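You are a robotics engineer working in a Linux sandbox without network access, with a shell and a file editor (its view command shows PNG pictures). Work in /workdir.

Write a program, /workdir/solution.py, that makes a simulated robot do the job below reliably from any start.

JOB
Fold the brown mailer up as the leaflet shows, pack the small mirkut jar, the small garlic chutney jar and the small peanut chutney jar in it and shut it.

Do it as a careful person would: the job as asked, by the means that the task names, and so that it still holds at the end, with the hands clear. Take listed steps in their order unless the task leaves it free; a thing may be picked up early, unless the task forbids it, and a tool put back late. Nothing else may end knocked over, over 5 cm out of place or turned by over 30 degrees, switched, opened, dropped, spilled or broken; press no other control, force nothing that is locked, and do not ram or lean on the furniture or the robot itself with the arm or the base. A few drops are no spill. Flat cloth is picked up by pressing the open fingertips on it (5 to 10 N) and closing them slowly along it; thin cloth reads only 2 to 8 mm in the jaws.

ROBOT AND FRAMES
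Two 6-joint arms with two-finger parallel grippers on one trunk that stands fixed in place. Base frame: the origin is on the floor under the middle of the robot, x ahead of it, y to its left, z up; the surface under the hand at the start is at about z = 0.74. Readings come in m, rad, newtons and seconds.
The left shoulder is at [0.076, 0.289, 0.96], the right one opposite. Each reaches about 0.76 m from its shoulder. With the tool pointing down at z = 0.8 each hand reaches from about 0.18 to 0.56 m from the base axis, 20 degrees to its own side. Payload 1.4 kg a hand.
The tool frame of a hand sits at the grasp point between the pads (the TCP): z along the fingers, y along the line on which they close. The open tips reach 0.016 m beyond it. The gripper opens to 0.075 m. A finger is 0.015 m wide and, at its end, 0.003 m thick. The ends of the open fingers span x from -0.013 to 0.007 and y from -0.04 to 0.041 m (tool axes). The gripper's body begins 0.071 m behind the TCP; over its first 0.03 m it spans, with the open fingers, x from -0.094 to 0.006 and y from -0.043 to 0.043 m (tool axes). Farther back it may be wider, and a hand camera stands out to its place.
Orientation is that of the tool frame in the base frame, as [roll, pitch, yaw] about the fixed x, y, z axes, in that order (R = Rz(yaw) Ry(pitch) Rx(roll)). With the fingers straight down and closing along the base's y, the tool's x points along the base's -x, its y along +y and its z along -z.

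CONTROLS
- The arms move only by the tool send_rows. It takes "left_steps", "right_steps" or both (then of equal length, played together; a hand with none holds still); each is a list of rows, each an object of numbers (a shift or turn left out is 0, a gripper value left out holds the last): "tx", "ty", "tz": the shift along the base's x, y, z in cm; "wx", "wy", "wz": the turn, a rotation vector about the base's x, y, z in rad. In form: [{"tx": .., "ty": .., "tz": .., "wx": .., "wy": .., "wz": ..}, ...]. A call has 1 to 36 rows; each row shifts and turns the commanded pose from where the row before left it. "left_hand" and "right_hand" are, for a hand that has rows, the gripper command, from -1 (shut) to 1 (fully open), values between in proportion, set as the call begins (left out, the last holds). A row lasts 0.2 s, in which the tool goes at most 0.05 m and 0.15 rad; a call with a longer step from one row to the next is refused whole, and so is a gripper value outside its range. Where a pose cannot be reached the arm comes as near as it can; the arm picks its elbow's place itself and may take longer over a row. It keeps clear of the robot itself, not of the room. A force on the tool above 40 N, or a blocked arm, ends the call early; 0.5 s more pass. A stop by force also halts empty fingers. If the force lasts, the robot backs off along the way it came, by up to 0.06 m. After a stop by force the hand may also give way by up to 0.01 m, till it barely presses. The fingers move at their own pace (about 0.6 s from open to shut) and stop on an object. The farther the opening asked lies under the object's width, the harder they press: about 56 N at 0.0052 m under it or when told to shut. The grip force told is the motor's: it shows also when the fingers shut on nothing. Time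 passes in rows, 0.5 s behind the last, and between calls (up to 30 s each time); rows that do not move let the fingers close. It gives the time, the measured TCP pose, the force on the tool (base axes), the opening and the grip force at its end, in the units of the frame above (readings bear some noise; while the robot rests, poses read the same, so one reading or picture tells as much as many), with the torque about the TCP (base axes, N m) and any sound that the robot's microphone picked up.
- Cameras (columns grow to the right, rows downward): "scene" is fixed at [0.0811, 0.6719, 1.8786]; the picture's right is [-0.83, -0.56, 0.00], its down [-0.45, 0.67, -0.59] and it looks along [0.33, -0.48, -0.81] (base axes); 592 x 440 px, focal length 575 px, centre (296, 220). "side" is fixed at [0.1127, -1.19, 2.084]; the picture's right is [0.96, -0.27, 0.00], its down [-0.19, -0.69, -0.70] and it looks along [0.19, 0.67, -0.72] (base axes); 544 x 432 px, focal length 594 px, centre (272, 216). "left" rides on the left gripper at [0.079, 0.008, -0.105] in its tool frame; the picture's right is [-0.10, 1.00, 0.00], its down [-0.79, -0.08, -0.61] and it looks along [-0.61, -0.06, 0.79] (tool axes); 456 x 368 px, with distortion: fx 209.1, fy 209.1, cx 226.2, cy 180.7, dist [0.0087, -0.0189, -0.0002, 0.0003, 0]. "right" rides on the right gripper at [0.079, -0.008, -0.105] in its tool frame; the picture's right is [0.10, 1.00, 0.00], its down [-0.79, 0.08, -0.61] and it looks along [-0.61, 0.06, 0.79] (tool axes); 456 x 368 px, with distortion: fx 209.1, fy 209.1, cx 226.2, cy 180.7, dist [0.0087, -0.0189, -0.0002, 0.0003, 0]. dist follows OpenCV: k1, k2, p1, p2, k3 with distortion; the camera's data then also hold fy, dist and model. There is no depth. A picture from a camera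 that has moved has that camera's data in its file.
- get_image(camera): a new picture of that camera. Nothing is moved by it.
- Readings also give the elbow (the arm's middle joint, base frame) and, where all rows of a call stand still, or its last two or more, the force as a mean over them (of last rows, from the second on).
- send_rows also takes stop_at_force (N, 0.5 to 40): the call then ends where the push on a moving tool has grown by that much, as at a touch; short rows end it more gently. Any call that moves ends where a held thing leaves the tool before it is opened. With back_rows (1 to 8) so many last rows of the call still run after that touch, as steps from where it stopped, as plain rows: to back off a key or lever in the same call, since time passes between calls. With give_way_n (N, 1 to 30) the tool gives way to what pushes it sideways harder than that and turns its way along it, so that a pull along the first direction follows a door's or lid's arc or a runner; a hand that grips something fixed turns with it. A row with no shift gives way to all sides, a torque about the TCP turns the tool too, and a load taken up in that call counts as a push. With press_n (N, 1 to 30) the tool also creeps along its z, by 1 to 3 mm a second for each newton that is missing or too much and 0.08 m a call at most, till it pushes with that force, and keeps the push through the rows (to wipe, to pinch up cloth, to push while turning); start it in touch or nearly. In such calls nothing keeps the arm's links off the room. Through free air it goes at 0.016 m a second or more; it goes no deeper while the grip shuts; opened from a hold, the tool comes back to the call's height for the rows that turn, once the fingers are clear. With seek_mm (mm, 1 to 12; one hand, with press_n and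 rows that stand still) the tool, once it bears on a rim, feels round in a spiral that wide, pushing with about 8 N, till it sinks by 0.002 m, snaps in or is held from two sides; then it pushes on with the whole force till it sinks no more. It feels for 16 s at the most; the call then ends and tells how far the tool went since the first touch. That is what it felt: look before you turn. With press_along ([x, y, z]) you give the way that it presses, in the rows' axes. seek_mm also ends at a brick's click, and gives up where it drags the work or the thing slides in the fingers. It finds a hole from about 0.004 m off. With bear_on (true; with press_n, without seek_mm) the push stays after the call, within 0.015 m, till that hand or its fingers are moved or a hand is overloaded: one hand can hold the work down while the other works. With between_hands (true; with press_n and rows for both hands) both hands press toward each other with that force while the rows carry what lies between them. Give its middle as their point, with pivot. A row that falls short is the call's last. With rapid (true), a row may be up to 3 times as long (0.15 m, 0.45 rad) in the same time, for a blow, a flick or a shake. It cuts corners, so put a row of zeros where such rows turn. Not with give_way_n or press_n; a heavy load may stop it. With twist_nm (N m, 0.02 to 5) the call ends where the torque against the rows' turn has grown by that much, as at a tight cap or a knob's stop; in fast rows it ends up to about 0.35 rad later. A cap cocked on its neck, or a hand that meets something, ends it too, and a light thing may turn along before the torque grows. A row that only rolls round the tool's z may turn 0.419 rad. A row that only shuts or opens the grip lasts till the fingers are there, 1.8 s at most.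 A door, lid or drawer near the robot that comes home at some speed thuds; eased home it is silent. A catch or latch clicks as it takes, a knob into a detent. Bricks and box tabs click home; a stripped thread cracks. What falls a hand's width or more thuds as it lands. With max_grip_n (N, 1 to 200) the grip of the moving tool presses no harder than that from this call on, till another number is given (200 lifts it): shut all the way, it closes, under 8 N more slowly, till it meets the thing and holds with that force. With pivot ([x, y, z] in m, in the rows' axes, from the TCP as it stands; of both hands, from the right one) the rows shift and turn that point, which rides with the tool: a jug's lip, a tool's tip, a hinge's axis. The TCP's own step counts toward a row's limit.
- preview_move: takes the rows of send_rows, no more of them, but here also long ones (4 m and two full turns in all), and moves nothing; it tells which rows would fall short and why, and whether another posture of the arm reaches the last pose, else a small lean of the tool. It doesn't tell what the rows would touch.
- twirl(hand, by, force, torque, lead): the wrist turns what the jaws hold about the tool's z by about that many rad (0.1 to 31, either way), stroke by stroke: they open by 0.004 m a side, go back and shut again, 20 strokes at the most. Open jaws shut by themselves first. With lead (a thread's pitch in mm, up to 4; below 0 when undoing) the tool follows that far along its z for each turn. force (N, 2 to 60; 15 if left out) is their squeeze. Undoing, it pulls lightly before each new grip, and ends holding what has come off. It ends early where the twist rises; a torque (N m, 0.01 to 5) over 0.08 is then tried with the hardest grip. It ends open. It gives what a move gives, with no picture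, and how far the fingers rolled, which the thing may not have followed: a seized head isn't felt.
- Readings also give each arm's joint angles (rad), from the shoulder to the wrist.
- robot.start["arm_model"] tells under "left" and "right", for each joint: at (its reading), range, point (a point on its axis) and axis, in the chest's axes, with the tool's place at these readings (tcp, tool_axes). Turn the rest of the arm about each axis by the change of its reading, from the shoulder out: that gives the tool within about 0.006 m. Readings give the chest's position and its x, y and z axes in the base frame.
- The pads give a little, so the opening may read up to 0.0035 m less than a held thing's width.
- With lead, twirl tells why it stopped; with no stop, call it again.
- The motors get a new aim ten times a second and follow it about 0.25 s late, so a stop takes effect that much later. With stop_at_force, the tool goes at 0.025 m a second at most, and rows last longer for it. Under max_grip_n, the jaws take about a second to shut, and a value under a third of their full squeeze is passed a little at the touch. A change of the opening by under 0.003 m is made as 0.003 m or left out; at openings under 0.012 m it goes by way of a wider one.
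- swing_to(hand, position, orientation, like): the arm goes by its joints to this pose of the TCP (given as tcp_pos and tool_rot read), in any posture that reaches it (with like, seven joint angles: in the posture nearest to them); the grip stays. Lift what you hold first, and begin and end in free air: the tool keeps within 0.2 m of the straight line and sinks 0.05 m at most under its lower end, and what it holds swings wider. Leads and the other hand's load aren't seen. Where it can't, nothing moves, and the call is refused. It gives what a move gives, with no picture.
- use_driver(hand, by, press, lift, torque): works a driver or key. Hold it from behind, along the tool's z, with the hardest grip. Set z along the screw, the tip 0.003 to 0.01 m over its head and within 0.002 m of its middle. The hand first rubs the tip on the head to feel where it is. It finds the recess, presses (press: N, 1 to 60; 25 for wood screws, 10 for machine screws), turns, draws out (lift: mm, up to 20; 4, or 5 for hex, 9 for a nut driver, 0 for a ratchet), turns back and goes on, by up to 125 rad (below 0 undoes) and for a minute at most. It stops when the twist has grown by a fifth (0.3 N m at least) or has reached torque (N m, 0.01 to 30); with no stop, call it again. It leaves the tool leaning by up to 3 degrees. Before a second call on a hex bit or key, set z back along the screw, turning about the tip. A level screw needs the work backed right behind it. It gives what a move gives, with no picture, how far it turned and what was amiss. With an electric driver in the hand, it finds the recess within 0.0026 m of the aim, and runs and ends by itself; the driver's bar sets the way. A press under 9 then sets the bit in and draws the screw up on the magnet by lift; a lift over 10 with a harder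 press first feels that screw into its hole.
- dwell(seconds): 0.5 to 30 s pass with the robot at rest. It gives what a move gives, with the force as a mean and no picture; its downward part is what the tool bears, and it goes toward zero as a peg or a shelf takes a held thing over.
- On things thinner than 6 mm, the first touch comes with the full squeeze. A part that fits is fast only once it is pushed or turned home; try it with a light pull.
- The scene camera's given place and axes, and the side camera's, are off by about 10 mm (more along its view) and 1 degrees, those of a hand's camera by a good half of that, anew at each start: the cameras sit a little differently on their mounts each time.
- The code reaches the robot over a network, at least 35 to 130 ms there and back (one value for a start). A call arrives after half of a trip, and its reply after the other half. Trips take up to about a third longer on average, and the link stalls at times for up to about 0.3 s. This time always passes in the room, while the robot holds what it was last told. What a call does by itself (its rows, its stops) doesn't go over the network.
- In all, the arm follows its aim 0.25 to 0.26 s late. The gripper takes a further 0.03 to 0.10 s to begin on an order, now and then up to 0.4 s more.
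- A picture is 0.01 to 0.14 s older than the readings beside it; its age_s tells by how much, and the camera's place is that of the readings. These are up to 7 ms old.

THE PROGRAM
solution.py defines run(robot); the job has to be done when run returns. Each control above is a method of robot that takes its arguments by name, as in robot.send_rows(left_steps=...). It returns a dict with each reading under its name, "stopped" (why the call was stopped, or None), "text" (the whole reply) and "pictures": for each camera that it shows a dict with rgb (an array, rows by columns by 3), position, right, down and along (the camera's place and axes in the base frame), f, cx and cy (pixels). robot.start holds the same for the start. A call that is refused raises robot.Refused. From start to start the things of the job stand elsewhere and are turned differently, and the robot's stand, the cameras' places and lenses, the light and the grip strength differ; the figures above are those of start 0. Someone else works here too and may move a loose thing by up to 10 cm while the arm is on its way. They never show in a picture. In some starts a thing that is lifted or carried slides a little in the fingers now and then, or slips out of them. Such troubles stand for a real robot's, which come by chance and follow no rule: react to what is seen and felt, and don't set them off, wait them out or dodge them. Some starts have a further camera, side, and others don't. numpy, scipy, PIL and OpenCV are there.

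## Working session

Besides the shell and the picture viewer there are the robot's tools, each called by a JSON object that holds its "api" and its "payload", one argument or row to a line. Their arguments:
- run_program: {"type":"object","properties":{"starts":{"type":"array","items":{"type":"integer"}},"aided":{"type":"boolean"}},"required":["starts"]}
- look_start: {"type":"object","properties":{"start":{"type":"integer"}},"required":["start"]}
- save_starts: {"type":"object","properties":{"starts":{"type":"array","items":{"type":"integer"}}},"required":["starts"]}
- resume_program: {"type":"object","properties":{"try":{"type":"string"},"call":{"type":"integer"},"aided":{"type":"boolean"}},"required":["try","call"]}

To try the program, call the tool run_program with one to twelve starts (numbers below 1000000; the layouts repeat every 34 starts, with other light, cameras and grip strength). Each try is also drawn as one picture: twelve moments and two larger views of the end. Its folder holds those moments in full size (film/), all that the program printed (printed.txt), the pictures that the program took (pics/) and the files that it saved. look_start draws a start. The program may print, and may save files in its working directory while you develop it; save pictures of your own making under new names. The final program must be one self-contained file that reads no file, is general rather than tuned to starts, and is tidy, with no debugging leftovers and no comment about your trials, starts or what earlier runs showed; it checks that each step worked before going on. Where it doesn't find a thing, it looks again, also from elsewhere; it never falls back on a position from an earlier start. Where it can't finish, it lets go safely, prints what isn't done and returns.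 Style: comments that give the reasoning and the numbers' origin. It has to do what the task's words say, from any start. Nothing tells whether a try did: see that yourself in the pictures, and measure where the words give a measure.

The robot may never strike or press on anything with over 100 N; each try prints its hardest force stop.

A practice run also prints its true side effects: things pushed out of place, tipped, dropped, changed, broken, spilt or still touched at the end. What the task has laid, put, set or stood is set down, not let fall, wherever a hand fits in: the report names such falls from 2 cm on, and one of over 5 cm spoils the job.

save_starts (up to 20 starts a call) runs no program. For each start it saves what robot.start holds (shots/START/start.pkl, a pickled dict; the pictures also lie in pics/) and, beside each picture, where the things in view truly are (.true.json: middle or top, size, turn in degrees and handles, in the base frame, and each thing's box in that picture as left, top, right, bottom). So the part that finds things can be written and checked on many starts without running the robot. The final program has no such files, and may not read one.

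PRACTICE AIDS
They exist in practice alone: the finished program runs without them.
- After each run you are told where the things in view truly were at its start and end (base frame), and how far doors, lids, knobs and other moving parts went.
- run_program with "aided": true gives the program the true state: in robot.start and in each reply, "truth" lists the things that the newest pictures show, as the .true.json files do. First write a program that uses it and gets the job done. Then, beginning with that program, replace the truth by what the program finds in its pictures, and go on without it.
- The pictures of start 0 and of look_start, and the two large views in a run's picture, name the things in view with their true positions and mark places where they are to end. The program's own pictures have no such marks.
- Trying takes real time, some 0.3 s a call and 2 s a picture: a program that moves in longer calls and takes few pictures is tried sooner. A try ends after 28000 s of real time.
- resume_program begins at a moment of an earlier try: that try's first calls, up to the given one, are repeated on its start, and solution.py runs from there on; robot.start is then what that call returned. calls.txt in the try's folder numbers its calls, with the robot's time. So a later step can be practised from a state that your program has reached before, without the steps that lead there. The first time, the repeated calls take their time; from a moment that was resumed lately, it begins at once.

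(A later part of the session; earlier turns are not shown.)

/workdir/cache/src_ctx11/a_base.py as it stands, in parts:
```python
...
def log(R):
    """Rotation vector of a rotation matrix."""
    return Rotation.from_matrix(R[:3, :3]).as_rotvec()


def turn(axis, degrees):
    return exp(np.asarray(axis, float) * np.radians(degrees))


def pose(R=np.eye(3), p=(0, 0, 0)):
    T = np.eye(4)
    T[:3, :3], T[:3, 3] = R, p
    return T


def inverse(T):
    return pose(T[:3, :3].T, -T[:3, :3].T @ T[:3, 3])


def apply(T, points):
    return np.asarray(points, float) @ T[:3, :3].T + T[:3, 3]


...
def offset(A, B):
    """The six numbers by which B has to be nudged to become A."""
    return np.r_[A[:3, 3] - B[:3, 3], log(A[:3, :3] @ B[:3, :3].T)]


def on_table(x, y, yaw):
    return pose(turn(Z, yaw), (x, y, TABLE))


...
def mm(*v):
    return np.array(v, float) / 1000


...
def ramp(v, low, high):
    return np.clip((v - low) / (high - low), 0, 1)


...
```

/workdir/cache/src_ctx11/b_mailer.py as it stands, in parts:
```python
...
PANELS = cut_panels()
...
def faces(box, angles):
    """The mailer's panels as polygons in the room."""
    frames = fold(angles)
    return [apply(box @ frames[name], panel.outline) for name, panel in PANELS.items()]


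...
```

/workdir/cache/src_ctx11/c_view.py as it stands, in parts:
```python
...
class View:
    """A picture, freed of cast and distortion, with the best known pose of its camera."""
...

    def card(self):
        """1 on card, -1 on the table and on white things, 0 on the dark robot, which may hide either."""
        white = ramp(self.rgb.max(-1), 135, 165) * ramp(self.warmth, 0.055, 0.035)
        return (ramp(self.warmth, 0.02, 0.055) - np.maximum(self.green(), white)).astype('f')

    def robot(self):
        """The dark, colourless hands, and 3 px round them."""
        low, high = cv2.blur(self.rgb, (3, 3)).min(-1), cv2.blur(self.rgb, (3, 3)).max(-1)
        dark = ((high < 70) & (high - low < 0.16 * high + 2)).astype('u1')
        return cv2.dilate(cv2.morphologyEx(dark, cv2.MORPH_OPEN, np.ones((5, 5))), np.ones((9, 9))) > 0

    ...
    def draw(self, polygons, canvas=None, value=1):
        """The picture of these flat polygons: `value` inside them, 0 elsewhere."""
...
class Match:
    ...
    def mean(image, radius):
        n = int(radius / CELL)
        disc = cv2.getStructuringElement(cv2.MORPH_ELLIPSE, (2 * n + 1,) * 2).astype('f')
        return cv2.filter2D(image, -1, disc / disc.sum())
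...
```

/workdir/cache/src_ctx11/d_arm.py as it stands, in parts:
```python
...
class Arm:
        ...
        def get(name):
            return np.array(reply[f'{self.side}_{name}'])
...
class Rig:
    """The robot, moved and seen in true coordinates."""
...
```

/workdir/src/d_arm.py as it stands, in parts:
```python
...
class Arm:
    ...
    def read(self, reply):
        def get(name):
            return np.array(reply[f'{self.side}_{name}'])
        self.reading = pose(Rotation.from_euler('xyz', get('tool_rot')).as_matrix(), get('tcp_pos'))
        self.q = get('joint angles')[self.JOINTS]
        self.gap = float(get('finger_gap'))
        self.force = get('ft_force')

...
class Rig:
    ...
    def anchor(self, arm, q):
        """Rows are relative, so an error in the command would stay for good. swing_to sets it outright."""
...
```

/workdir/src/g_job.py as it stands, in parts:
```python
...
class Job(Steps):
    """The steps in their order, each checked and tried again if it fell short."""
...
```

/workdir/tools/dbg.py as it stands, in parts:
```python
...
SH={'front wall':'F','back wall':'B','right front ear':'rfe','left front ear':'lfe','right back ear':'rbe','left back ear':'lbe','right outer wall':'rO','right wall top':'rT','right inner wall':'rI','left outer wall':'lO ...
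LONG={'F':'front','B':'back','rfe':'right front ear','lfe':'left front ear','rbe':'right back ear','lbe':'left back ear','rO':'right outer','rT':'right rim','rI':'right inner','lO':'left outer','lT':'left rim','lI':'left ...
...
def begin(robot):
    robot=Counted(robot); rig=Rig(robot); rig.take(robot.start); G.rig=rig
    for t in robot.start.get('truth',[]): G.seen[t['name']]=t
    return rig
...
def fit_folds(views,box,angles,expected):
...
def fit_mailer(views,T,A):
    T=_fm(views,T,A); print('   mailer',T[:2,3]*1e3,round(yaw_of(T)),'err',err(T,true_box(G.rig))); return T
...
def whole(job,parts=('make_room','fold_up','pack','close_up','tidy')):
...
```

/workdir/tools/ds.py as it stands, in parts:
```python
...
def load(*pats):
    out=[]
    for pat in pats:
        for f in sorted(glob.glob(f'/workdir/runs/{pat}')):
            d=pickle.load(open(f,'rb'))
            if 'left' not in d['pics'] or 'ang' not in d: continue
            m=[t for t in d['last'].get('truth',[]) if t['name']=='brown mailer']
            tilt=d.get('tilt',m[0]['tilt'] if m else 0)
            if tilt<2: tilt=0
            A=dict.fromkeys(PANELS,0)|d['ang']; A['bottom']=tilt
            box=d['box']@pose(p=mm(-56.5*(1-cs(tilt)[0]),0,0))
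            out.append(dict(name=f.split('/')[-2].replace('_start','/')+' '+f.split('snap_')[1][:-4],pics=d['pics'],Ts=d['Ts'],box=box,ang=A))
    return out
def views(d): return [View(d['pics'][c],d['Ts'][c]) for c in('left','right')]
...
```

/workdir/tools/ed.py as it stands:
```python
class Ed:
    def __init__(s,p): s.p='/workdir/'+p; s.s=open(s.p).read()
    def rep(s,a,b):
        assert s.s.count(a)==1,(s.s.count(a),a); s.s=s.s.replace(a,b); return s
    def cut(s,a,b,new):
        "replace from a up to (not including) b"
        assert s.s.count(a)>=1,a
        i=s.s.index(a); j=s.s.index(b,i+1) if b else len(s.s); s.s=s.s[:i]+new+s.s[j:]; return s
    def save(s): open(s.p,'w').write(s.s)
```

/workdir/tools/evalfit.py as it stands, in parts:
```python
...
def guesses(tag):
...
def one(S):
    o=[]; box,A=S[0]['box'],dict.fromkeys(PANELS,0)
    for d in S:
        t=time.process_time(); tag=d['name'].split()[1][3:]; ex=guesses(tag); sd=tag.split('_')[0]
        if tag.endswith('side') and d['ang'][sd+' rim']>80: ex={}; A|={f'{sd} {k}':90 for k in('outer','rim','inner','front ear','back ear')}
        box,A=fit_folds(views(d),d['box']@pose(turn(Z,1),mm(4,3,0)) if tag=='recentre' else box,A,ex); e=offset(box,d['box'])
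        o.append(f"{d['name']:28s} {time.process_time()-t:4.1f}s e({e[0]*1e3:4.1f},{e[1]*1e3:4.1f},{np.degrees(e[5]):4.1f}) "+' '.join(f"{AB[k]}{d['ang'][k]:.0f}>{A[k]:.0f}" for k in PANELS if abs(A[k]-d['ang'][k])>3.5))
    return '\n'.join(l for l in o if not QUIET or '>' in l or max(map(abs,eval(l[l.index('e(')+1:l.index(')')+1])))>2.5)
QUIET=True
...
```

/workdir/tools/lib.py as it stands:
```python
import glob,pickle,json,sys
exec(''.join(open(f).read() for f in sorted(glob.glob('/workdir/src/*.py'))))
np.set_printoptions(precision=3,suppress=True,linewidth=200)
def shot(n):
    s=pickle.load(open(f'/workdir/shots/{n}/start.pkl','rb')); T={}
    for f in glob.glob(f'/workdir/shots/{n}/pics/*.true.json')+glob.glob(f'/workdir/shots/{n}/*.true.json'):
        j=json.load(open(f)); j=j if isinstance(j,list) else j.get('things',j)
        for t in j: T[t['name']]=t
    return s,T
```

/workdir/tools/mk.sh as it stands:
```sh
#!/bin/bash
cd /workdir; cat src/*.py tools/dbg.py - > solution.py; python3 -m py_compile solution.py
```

View /workdir/v/s.png

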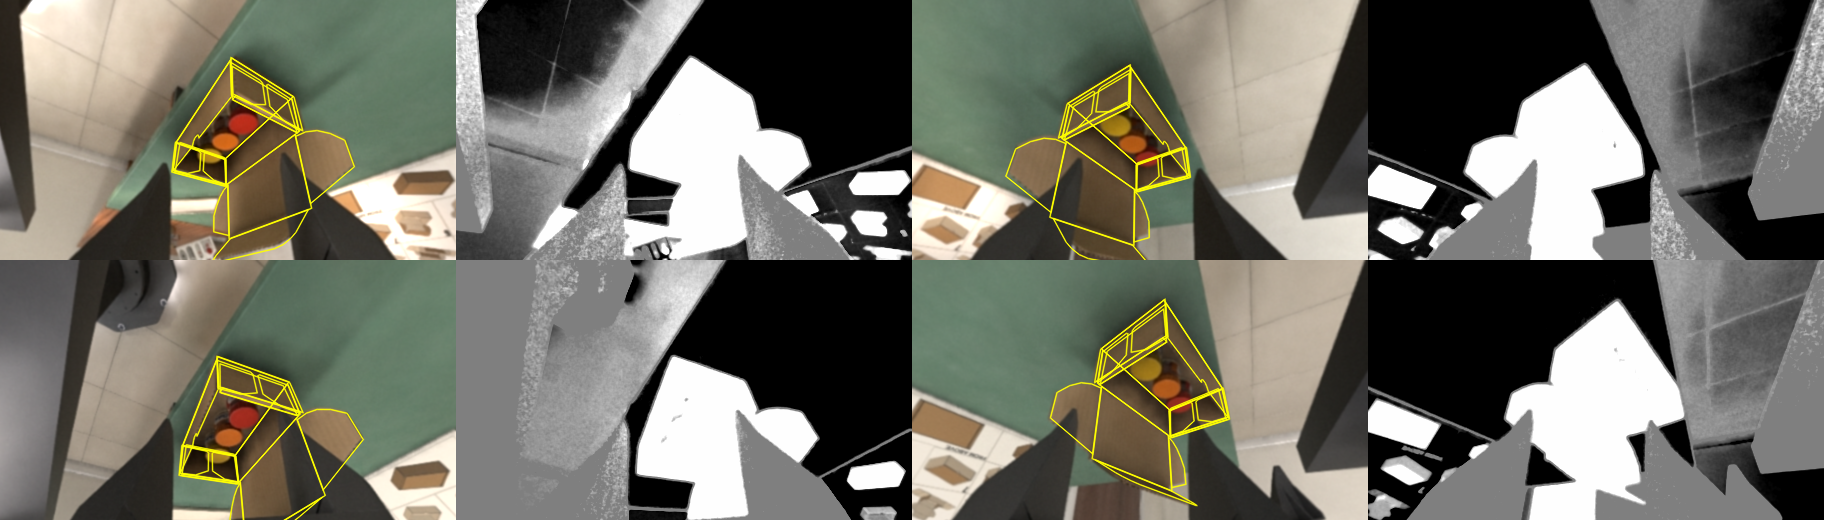

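```bash
cd /workdir && python3 - <<'E'
exec(open('/workdir/tools/ds.py').read())
D=load('073_*/snap*','071_*/snap*'); bins=[np.arange(-.1,.6,.02),np.arange(-.7,.1,.02)]; H=[0,0]
per={}
for d in D:
    for v in views(d):
        m=v.draw(faces(d['box'],d['ang'])); ins=(cv2.erode(m,np.ones((9,9)))>0)&~v.robot(); out=(cv2.dilate(m,np.ones((13,13)))==0)&(cv2.dilate(m,np.ones((121,121)))>0)&(v.card()>.3)
        L=np.log(v.rgb+3); h=np.dstack([L[...,0]-L[...,1],L[...,2]-L[...,1]])
        for k,s in enumerate((ins,out)): H[k]=H[k]+np.histogram2d(*h[s].T,bins=bins)[0]
        per.setdefault(d['name'].split()[0],[]).append(np.median(h[ins],0))
for k,v in per.items(): print(k,np.mean(v,0),np.std(v,0))
ims=[cv2.resize((255*np.clip(np.log10(h+1)-2,0,3.5)/3.5).astype('u1'),None,fx=8,fy=8,interpolation=0) for h in H]
cv2.imwrite('/workdir/v/s.png',np.dstack([ims[0]*0,ims[0],ims[1]])); print(H[0].sum(),H[1].sum())
E
```

```text
073/35 [ 0.207 -0.31 ] [0.01  0.015]
073/37 [ 0.213 -0.319] [0.016 0.023]
073/44 [ 0.202 -0.313] [0.012 0.021]
073/47 [ 0.192 -0.3  ] [0.001 0.   ]
071/15 [ 0.215 -0.318] [0.016 0.022]
071/32 [ 0.196 -0.305] [0.004 0.004]
3882126.0 870807.0
```

View /workdir/v/s.png

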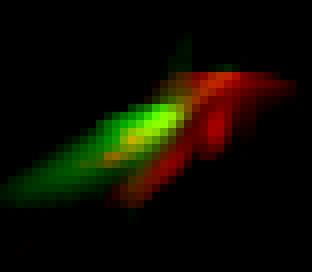

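```bash
cd /workdir && python3 - <<'E'
exec(open('/workdir/tools/ed.py').read())
Ed('tools/ds.py').rep("box=box,ang=A))","box=box,ang=A,expected=d.get('expected')))").save()
e=Ed('tools/evalfit.py')
e.rep("ex=guesses(tag);","ex=guesses(tag) if d['expected'] is None else d['expected'];").rep("if tag.endswith('side') and","if d['expected'] is None and tag.endswith('side') and")
e.rep("; e=offset(box,d['box'])","""; e=offset(box,d['box'])
        for sd in('left','right'):
            if A[sd+' outer']>78 and A[sd+' rim']+A[sd+' inner']>155: A|={f'{sd} {k}':90 for k in('outer','rim','inner','front ear','back ear')}""")
e.rep("if abs(A[k]-d['ang'][k])>3.5))","if abs(A[k]-d['ang'][k])>4.5 and not k.endswith(('rim','inner'))))").rep("d['name']:28s","d['name'][:30]").rep(">2.5)",">4)").rep(" {time.process_time()-t:4.1f}s","")
e.save()
E
python3 tools/evalfit.py 073_start35 073_start37 073_start44 071_start15 071_start32 > /tmp/a.txt; python3 - <<'E'
exec(open('/workdir/tools/ed.py').read())
Ed('src/c_view.py').cut('    def card(self):','    def robot(self)','''    def card(self):
        """1 on card, below 0 on what is clearly something else, 0 on the dark robot, which may hide either."""
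        white = ramp(self.rgb.max(-1), 135, 165) * ramp(self.warmth, 0.055, 0.035)
        red, green, blue = cv2.split(np.log(cv2.blur(self.rgb, (3, 3)) + 3))
        yellow = 2 * green - red - blue  # 0.1 or more on card, about 0 on wood and the floor
        brown = ramp(self.warmth, 0.02, 0.055) * (1.5 * ramp(yellow, -0.02, 0.06) - 0.5)
        return (brown - np.maximum(self.green(), white)).astype('f')

''').save()
E
python3 tools/evalfit.py 073_start35 073_start37 073_start44 071_start15 071_start32 > /tmp/b.txt; cat /tmp/a.txt; echo; cat /tmp/b.txt
```

```text
073/35 01_raise_front_front e( 5.2, 1.5,-0.2) F48>54
073/35 20_fold_wing_right_wing e( 0.5,-0.9, 1.0) T57>-24
073/35 21_fold_wing_right_wing e(-1.5, 0.1, 1.0) T57>-11
073/35 22_recentre e( 2.2, 0.5, 0.2) T57>-10
073/35 23_fold_wing_right_wing e( 2.2, 0.5, 0.7) T57>-94
073/37 01_raise_front_front e( 6.4, 0.4, 0.2) 
073/37 03_raise_back_back e( 0.0, 1.1, 0.7) F80>90
073/37 04_fold_back_ear_right_ e( 0.0, 2.2, 0.3) F80>90
073/37 23_shut_lid e( 2.7, 0.3, 1.3) lW98>103
073/44 02_set_front_front e( 2.4, 1.4,-0.3) F88>93
073/44 12_fold_side_right_oute e( 0.7, 1.2,-0.5) rbe86>80
073/44 18_fold_tuck_tuck e( 0.7, 0.2,-0.5) T44>12
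071/15 01_raise_front e( 4.1, 0.5, 0.2) 
071/15 03_set_front e( 4.4,-0.1, 0.8) rfe-11>-16
071/15 19_shut e( 1.8, 0.3, 0.8) T88>111


073/35 01_raise_front_front e( 5.2, 1.5,-0.2) F48>54
073/37 01_raise_front_front e( 6.4, 0.4, 0.2) 
073/37 03_raise_back_back e(-1.0, 1.1, 0.7) F80>90 lbe-12>-18
073/37 04_fold_back_ear_right_ e( 2.0, 1.2, 0.3) F80>90 lfe-14>-19 rfe-14>-21
073/37 23_shut_lid e( 1.7, 0.3, 1.5) T91>115
073/44 02_set_front_front e( 2.4, 1.4,-0.3) F88>93
073/44 12_fold_side_right_oute e( 0.7, 1.2,-0.5) rbe86>81
071/15 01_raise_front e( 4.1, 0.5, 0.2) 
071/15 03_set_front e( 4.4,-0.1, 0.8) rfe-11>-16
071/15 10_recentre e( 0.9,-0.9, 0.5) F87>82 B85>90 lfe83>79
071/15 19_shut e( 0.8, 0.3, 0.5) T88>112
```

```bash
cd /workdir && cat > /tmp/sv.py <<'E'
exec(open('/workdir/tools/ds.py').read()); exec(open('/workdir/tools/dbg.py').read().split('_take=Rig.take')[0]); cv2.setNumThreads(1)
from multiprocessing import Pool
def one(f):
    pic,T,seen,gauge=pickle.load(open(f,'rb')); m=seen.get('brown mailer')
    if not m: return
    A=dict.fromkeys(PANELS,0)|{LONG[v]:seen['brown mailer '+k]['now'] for k,v in SH.items() if 'brown mailer '+k in seen}
    A={k:(0 if abs(v)<2.5 else 90 if abs(v-90)<1.5 else v) for k,v in A.items()}
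    box=gauge@on_table(*m['centre'][:2],m['yaw']+90); p=apply(inverse(box),T[:3,3])
    if A['front']<30 or m['tilt']>2 or abs(p[1])>150 or p[0]>0: return
    v=View(pic,T); b=box@pose(turn(Z,3),mm(8,-6,0)); e=lambda B:(offset(B,box)[[0,1,5]]*[1e3,1e3,57]).round()
    return f"{f[-30:-4]} {(p*1e3).round()} {e(fit_mailer([v],b,A))} {e(fit_folds([v],b,A,{})[0])}"
with Pool(2) as P: print('\n'.join(x for x in P.map(one,sorted(glob.glob('/workdir/runs/073*/look*'))) if x))
E
python3 /tmp/sv.py | cut -c5-; python3 tools/lg.py 073_start35 'LOC .943' 'LOC .1072' | grep -E 'mailer|held|slid' | sed -E 's/ [lr]?[a-zA-Z]+[=~]-?[0-9]+//g' | cut -c1-120 | head -12
```

```text
_start35/look_045_left [-63. 238. 277.] [-1. -0.  0.] [ 3. -0.  0.]
start35/look_046_right [-154. -203.  269.] [-2.  2.  1.] [-2.  1.  1.]
_start35/look_047_left [-145.  228.  278.] [-1. -1.  0.] [ 1. -2. -0.]
start35/look_048_right [-145. -222.  271.] [-1. -0.  1.] [ 1. -0.  0.]
_start35/look_049_left [-147.  226.  278.] [-0. -0.  0.] [ 1. -0. -0.]
start35/look_050_right [-146. -226.  268.] [-1. -2.  1.] [ 1. -0.  0.]
_start35/look_051_left [-149.  227.  276.] [-2.  1. -0.] [-1. -1. -0.]
start35/look_052_right [-143. -223.  271.] [-1.  1.  1.] [-1.  1.  1.]
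_start35/look_053_left [-147.  226.  276.] [-0. -1.  0.] [ 1. -0. -0.]
start35/look_054_right [-145. -221.  271.] [-1.  1.  1.] [-1.  2.  0.]
_start35/look_055_left [-146.  225.  278.] [-1. -2. -0.] [ 1. -4. -0.]
start35/look_056_right [-146. -223.  269.] [-1. -1.  1.] [-1. -0.  0.]
_start35/look_057_left [-142.  228.  277.] [-2. -1. -0.] [ 1. -3. -1.]
start35/look_058_right [-148. -223.  271.] [-1. -0.  1.] [-1. -0.  0.]
_start35/look_059_left [-56.  47. 228.] [-1.  1. -1.] [ 1. -0. -0.]
_start35/look_060_left [-58.  51. 234.] [0. 2. 0.] [ 0.  6. -1.]
_start35/look_061_left [-150.  227.  280.] [-2.  1. -0.] [0. 2. 0.]
start35/look_062_right [-144. -221.  276.] [1. 0. 0.] [ 2. -1.  0.]
_start35/look_063_left [-156.  233.  270.] [0. 0. 0.] [0. 2. 0.]
start35/look_064_right [-148. -220.  270.] [ 0. -0. -0.] [ 0.  0. -0.]
_start35/look_065_left [-158.  200.  271.] [0. 0. 1.] [0. 0. 0.]
start35/look_066_right [-149. -251.  264.] [ 1. -2.  0.] [ 1. -2.  0.]
_start35/look_067_left [-154.  234.  269.] [0. 0. 0.] [0. 1. 0.]
start35/look_068_right [-152. -218.  265.] [ 1.  0. -0.] [2. 0. 0.]
_start35/look_069_left [-162.  227.  271.] [0. 0. 1.] [0. 0. 1.]
start35/look_070_right [-146. -223.  264.] [ 2. -2.  0.] [ 2. -2.  0.]
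start35/look_071_right [ -56. -445.  272.] [ 8. -6.  3.] [ 8. -6.  3.]
_start35/look_073_left [-161.  227.  271.] [-1. -0.  1.] [-1. -1.  1.]
start35/look_074_right [-141. -227.  262.] [1. 0. 0.] [0. 0. 1.]
start35/look_075_right [ -57. -444.  271.] [ 8. -6.  3.] [ 8. -6.  3.]
start35/look_076_right [ -36. -448.  148.] [ 8. -6.  3.] [ 8. -6.  3.]
_start35/look_077_left [-160.  228.  272.] [0. 0. 1.] [1. 0. 1.]
start35/look_078_right [-147. -225.  263.] [ 1. -1.  0.] [ 0. -2.  0.]
start35/look_079_right [ -54. -444.  274.] [ 8. -6.  3.] [ 8. -6.  3.]
start35/look_080_right [-112. -463.  147.] [ 8. -6.  3.] [ 8. -6.  3.]
_start35/look_081_left [-160.  228.  272.] [0. 0. 1.] [0. 0. 1.]
start35/look_082_right [-144. -225.  263.] [ 0. -1.  0.] [1. 0. 1.]
_start35/look_083_left [-173.  223.  272.] [-3.  0.  1.] [-2. -2.  1.]
start35/look_084_right [-152. -232.  265.] [-3.  0.  1.] [0. 2. 1.]
_start35/look_085_left [-49.  46. 226.] [-1.  1.  0.] [-1.  2.  0.]
_start35/look_086_left [-53.  50. 223.] [-2. -0.  1.] [-2.  2.  0.]
_start35/look_087_left [-162.  225.  272.] [-2.  1.  2.] [ 3. -1.  0.]
start35/look_088_right [-148. -228.  266.] [-0. -1. -0.] [2. 1. 0.]
_start35/look_089_left [-115.  226.  263.] [-2.  1.  1.] [-1. -0.  1.]
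start35/look_090_right [-132. -225.  270.] [ 1. -2.  1.] [ 1. -1.  1.]
_start35/look_091_left [-184.  233.  264.] [-1.  1.  1.] [-1. -0.  1.]
start35/look_092_right [-143. -224.  271.] [-1.  1.  1.] [-2. -0.  1.]
_start35/look_093_left [-86.  40. 212.] [0. 2. 1.] [ 1. -0.  1.]
_start35/look_094_left [-100.   34.  195.] [-1.  0.  0.] [-1.  2.  0.]
_start35/look_095_left [-82.  48. 213.] [0. 0. 1.] [ 3. -1.  1.]
_start35/look_096_left [-109.   37.  193.] [ 1. -1.  0.] [ 2. -2.  0.]
_start35/look_097_left [-80.  47. 213.] [0. 1. 0.] [ 4. -2.  0.]
_start35/look_098_left [-111.   34.  193.] [ 1. -1.  0.] [ 3. -2. -0.]
_start35/look_099_left [-79.  48. 213.] [ 2. -2.  1.] [2. 0. 0.]
_start35/look_100_left [-118.   35.  195.] [1. 1. 1.] [1. 2. 1.]
_start35/look_101_left [-78.  47. 214.] [0. 2. 1.] [2. 0. 1.]
_start35/look_102_left [-119.   37.  193.] [1. 1. 0.] [-0.  2.  0.]
_start35/look_103_left [-147.  259.  266.] [-2.  1.  1.] [-0.  0.  0.]
start35/look_104_right [-175. -203.  270.] [ 2. -1. -0.] [ 3. -1.  0.]
_start35/look_105_left [-121.  241.  277.] [-2.  0.  0.] [1. 0. 1.]
start35/look_106_right [-166. -205.  269.] [2. 0. 0.] [2. 0. 0.]
_start37/look_047_left [-129.  223.  275.] [-1.  1.  0.] [ 1. -0.  0.]
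start37/look_048_right [-147. -226.  275.] [-1.  2.  1.] [1. 3. 1.]
_start37/look_049_left [-149.  221.  273.] [0. 1. 1.] [ 1.  1. -0.]
start37/look_050_right [-151. -229.  273.] [-1.  1.  0.] [-1.  1.  0.]
_start37/look_051_left [-151.  220.  274.] [-1.  1.  1.] [ 1. -0.  0.]
start37/look_052_right [-143. -230.  278.] [-2.  1.  1.] [1. 3. 1.]
_start37/look_053_left [-149.  221.  276.] [-1.  1. -0.] [ 1. -0. -1.]
start37/look_054_right [-150. -228.  278.] [-1. -1.  0.] [2. 1. 0.]
_start37/look_055_left [-147.  217.  276.] [1. 3. 0.] [1. 1. 0.]
start37/look_056_right [-149. -232.  274.] [ 1. -0. -0.] [1. 1. 0.]
_start37/look_057_left [-150.  220.  273.] [-1.  1.  0.] [ 2. -1.  0.]
start37/look_058_right [-145. -231.  276.] [0. 3. 1.] [1. 3. 1.]
_start37/look_059_left [-53.  46. 219.] [ 0. -3.  0.] [ 1. -0.  0.]
_start37/look_060_left [-57.   7. 220.] [-0. -0.  0.] [ 1. -5.  1.]
_start37/look_061_left [-59.  45. 219.] [ 1. -2.  0.] [ 1. -1.  1.]
_start37/look_062_left [-52.  47. 229.] [0. 4. 1.] [0. 3. 1.]
_start37/look_063_left [-55.   1. 218.] [0. 0. 0.] [ 0. -1.  1.]
_start37/look_064_left [-164.  210.  276.] [-0.  1.  0.] [0. 2. 0.]
start37/look_065_right [-139. -237.  276.] [0. 2. 0.] [2. 3. 0.]
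_start37/look_066_left [-150.  167.  267.] [1. 1. 0.] [ 3. -0.  0.]
start37/look_067_right [ -53. -276.  264.] [-1. -2.  1.] [-1. -1.  1.]
_start37/look_068_left [-156.  222.  267.] [-1.  2. -0.] [ 7. -3.  3.]
start37/look_069_right [-154. -233.  266.] [-2.  0.  0.] [-0.  1.  0.]
_start37/look_070_left [-55.  45. 220.] [1. 2. 0.] [2. 4. 1.]
_start37/look_071_left [-57.  42. 220.] [-1. -4.  1.] [  0. -10.   2.]
_start37/look_072_left [-162.  217.  268.] [0. 2. 0.] [ 0.  2. -0.]
start37/look_073_right [-155. -237.  266.] [-1. -1.  0.] [ 0. -2.  0.]
_start37/look_074_left [-160.  221.  262.] [-0.  1.  0.] [0. 1. 0.]
start37/look_075_right [-149. -233.  275.] [-1.  0.  0.] [1. 0. 0.]
_start37/look_076_left [-179.  210.  263.] [0. 2. 0.] [-1.  2. -0.]
start37/look_077_right [-138. -242.  275.] [ 0.  2. -0.] [2. 3. 0.]
_start37/look_078_left [-164.  218.  264.] [1. 2. 0.] [0. 2. 0.]
start37/look_079_right [-143. -234.  275.] [0. 0. 0.] [1. 0. 0.]
start37/look_080_right [ -46. -447.  285.] [ 8. -6.  3.] [ 8. -6.  3.]
start37/look_081_right [-121. -425.  143.] [ 8. 26.  3.] [ 8. 26.  3.]
_start37/look_082_left [-163.  219.  264.] [-2.  2.  0.] [ 1.  0. -0.]
start37/look_083_right [-145. -234.  275.] [-2.  1.  0.] [0. 2. 1.]
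start37/look_084_right [ -49. -444.  286.] [ 8. -6.  3.] [ 8. -6.  3.]
start37/look_085_right [ -41. -445.  153.] [ 8. -6.  3.] [ 8. -6.  3.]
_start37/look_086_left [-163.  220.  265.] [0. 3. 0.] [1. 1. 0.]
start37/look_087_right [-144. -233.  275.] [0. 0. 0.] [2. 1. 1.]
start37/look_088_right [ -46. -446.  285.] [ 8. -6.  3.] [ 8. -6.  3.]
_start37/look_090_left [-159.  224.  264.] [-1.  2.  0.] [0. 1. 1.]
start37/look_091_right [-148. -230.  274.] [-1.  1.  1.] [0. 2. 1.]
_start37/look_092_left [-160.  223.  266.] [-2.  1.  0.] [-1.  0.  0.]
start37/look_093_right [-152. -233.  277.] [-1.  1. -0.] [0. 1. 0.]
_start37/look_094_left [-164.  215.  265.] [0. 0. 0.] [0. 0. 0.]
start37/look_095_right [-134. -240.  277.] [-2.  1.  0.] [0. 2. 0.]
_start37/look_096_left [-161.  221.  263.] [-2.  2.  0.] [0. 2. 0.]
start37/look_097_right [-151. -232.  277.] [ 0.  0. -0.] [2. 2. 0.]
_start37/look_098_left [-160.  221.  263.] [-2.  2.  0.] [0. 1. 1.]
start37/look_099_right [-147. -232.  278.] [-1.  2.  1.] [0. 2. 0.]
_start37/look_100_left [-163.  218.  265.] [-1.  4.  0.] [1. 2. 1.]
start37/look_101_right [-147. -235.  278.] [ 1. -2.  0.] [ 0. -2.  1.]
start37/look_102_right [ -11. -473.  172.] [ 8. -6.  3.] [ 8. -6.  3.]
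_start44/look_049_left [-121.  231.  272.] [-3.  1. -1.] [-1.  1. -1.]
start44/look_050_right [-147. -218.  269.] [-1. -2. -0.] [-0. -2. -0.]
_start44/look_051_left [-145.  224.  273.] [-2.  3.  0.] [ 1.  1. -0.]
start44/look_052_right [-149. -224.  270.] [-1. -0.  0.] [-1.  1.  1.]
_start44/look_053_left [-146.  226.  273.] [-0.  3. -0.] [ 1.  1. -0.]
start44/look_054_right [-144. -222.  272.] [ 1. -0. -0.] [ 1.  2. -0.]
_start44/look_055_left [-148.  225.  272.] [-2.  2. -1.] [ 1.  1. -0.]
start44/look_056_right [-144. -222.  272.] [-1. -1.  0.] [ 1. -1.  0.]
_start44/look_057_left [-144.  222.  274.] [1. 4. 1.] [ 1.  2. -0.]
start44/look_058_right [-145. -225.  269.] [ 1. -1. -0.] [1. 1. 0.]
_start44/look_059_left [-138.  227.  272.] [-1. -0. -0.] [-1.  2. -1.]
start44/look_060_right [-147. -219.  270.] [-0.  2. -0.] [-0. -0.  0.]
_start44/look_061_left [-118.  239.  266.] [-4.  4. -1.] [ 0.  1. -1.]
start44/look_062_right [ -97. -215.  262.] [-0. -1. -2.] [ 0.  0. -1.]
_start44/look_063_left [-149.  232.  266.] [-17.   8.  -6.] [-4.  2. -2.]
start44/look_064_right [-156. -224.  264.] [-2. -1. -1.] [ 0.  0. -1.]
_start44/look_065_left [-59.  49. 220.] [-8. -6.  3.] [ 0.  2. -0.]
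_start44/look_066_left [-63.  59. 218.] [-0.  0. -1.] [ 4. -8. -0.]
_start44/look_067_left [-151.  241.  267.] [-3.  2. -1.] [ 0.  2. -1.]
start44/look_068_right [-154. -215.  266.] [-2. -2. -1.] [ 0. -2. -1.]
_start44/look_069_left [-141.  227.  266.] [-0.  2. -0.] [ 1.  3. -0.]
start44/look_070_right [-155. -221.  267.] [ 1. -1. -1.] [ 2. -0. -1.]
_start44/look_071_left [-148.  233.  264.] [-1.  2. -0.] [1. 3. 0.]
start44/look_072_right [-160. -223.  261.] [-0. -1. -1.] [ 1. -0. -0.]
_start44/look_073_left [-158.  228.  264.] [-2.  3. -0.] [-1.  3. -0.]
start44/look_074_right [-153. -227.  263.] [ 1. -0. -0.] [ 1. -0. -0.]
start44/look_075_right [ -73. -421.  270.] [ 9. 11.  3.] [ 9. 11.  3.]
start44/look_076_right [-114. -451.  135.] [ 9. -5.  3.] [ 9. -5.  3.]
_start44/look_077_left [-151.  229.  265.] [-1.  3.  0.] [-1.  3. -0.]
start44/look_078_right [-148. -228.  262.] [-1. -0. -0.] [-0.  1. -0.]
start44/look_079_right [ -69. -420.  271.] [ 9. 11.  3.] [ 9. 11.  3.]
start44/look_080_right [ -44. -418.  145.] [ 9. -5.  3.] [ 9. -5.  3.]
_start44/look_081_left [-154.  230.  265.] [-2.  3. -0.] [-2.  3. -0.]
start44/look_082_right [-146. -228.  264.] [ 0.  1. -0.] [ 2.  3. -0.]
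start44/look_083_right [ -58. -419.  270.] [ 9. 11.  3.] [ 9. 11.  3.]
_start44/look_085_left [-158.  229.  265.] [-3.  2. -1.] [-3.  2. -0.]
start44/look_086_right [-149. -228.  262.] [-2.  1. -1.] [ 0.  3. -0.]
_start44/look_087_left [-153.  227.  263.] [-3.  3. -1.] [-1.  2. -1.]
start44/look_088_right [-153. -228.  257.] [-2. -1. -0.] [-1. -0. -1.]
 mailer [372.5 140.5] 13 err [-0.6 1.8 1.5]
[961] held: (366,144,0) y14 l tip[-88 -13 14] lag[32 -15 30] E[5 -3 12] g0.0
 mailer [401. 142.] 25 err [-0.1 0. 0.3]
[970] slid: (394,148,0) y26 l tip[-103 2 122] lag[37 -35 36] E[4 -6 12] g36.0
 mailer [402. 143.] 26 err [0.9 1. 1.3]
[985] held: (398,151,0) y27 l tip[-86 -12 14] lag[26 -19 29] E[5 -4 11] g0.0
 mailer [406. 144.] 26 err [0.8 -0.9 0.3]
[994] slid: (398,151,0) y27 l tip[-113 6 120] lag[37 -35 36] E[4 -6 12 ] g36.0
 mailer [405.5 148. ] 26 err [0.3 3.1 0.2]
[1009] held: (402,153,0) y27 l tip[-87 -6 13] lag[28 -22 30] E[5 -4 11] g0.0
 mailer [410. 146.] 26 err [0.7 -0.8 0.2]
[1019] slid: (402,153,0) y27 l tip[-115 2 122] lag[36 -35 36] E[4 -6 12] g36.0
```

```bash
cd /workdir
tools/mk.sh <<'E'
def run(robot): whole(Job(begin(robot)))
E
python3 tools/dryall.py .358 .12 4 'raise front,set front,raise back,rbe,rfe,lbe,lfe' 2>&1 | cut -c1-120 | uniq
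```

```text
raise front
   SHORT right 3
   SHORT right 11
set front
raise back
rbe
rfe
   SWING rfe home {'r-T': (18, 0.0)}
lbe
lfe
time 239.70000000000005
```

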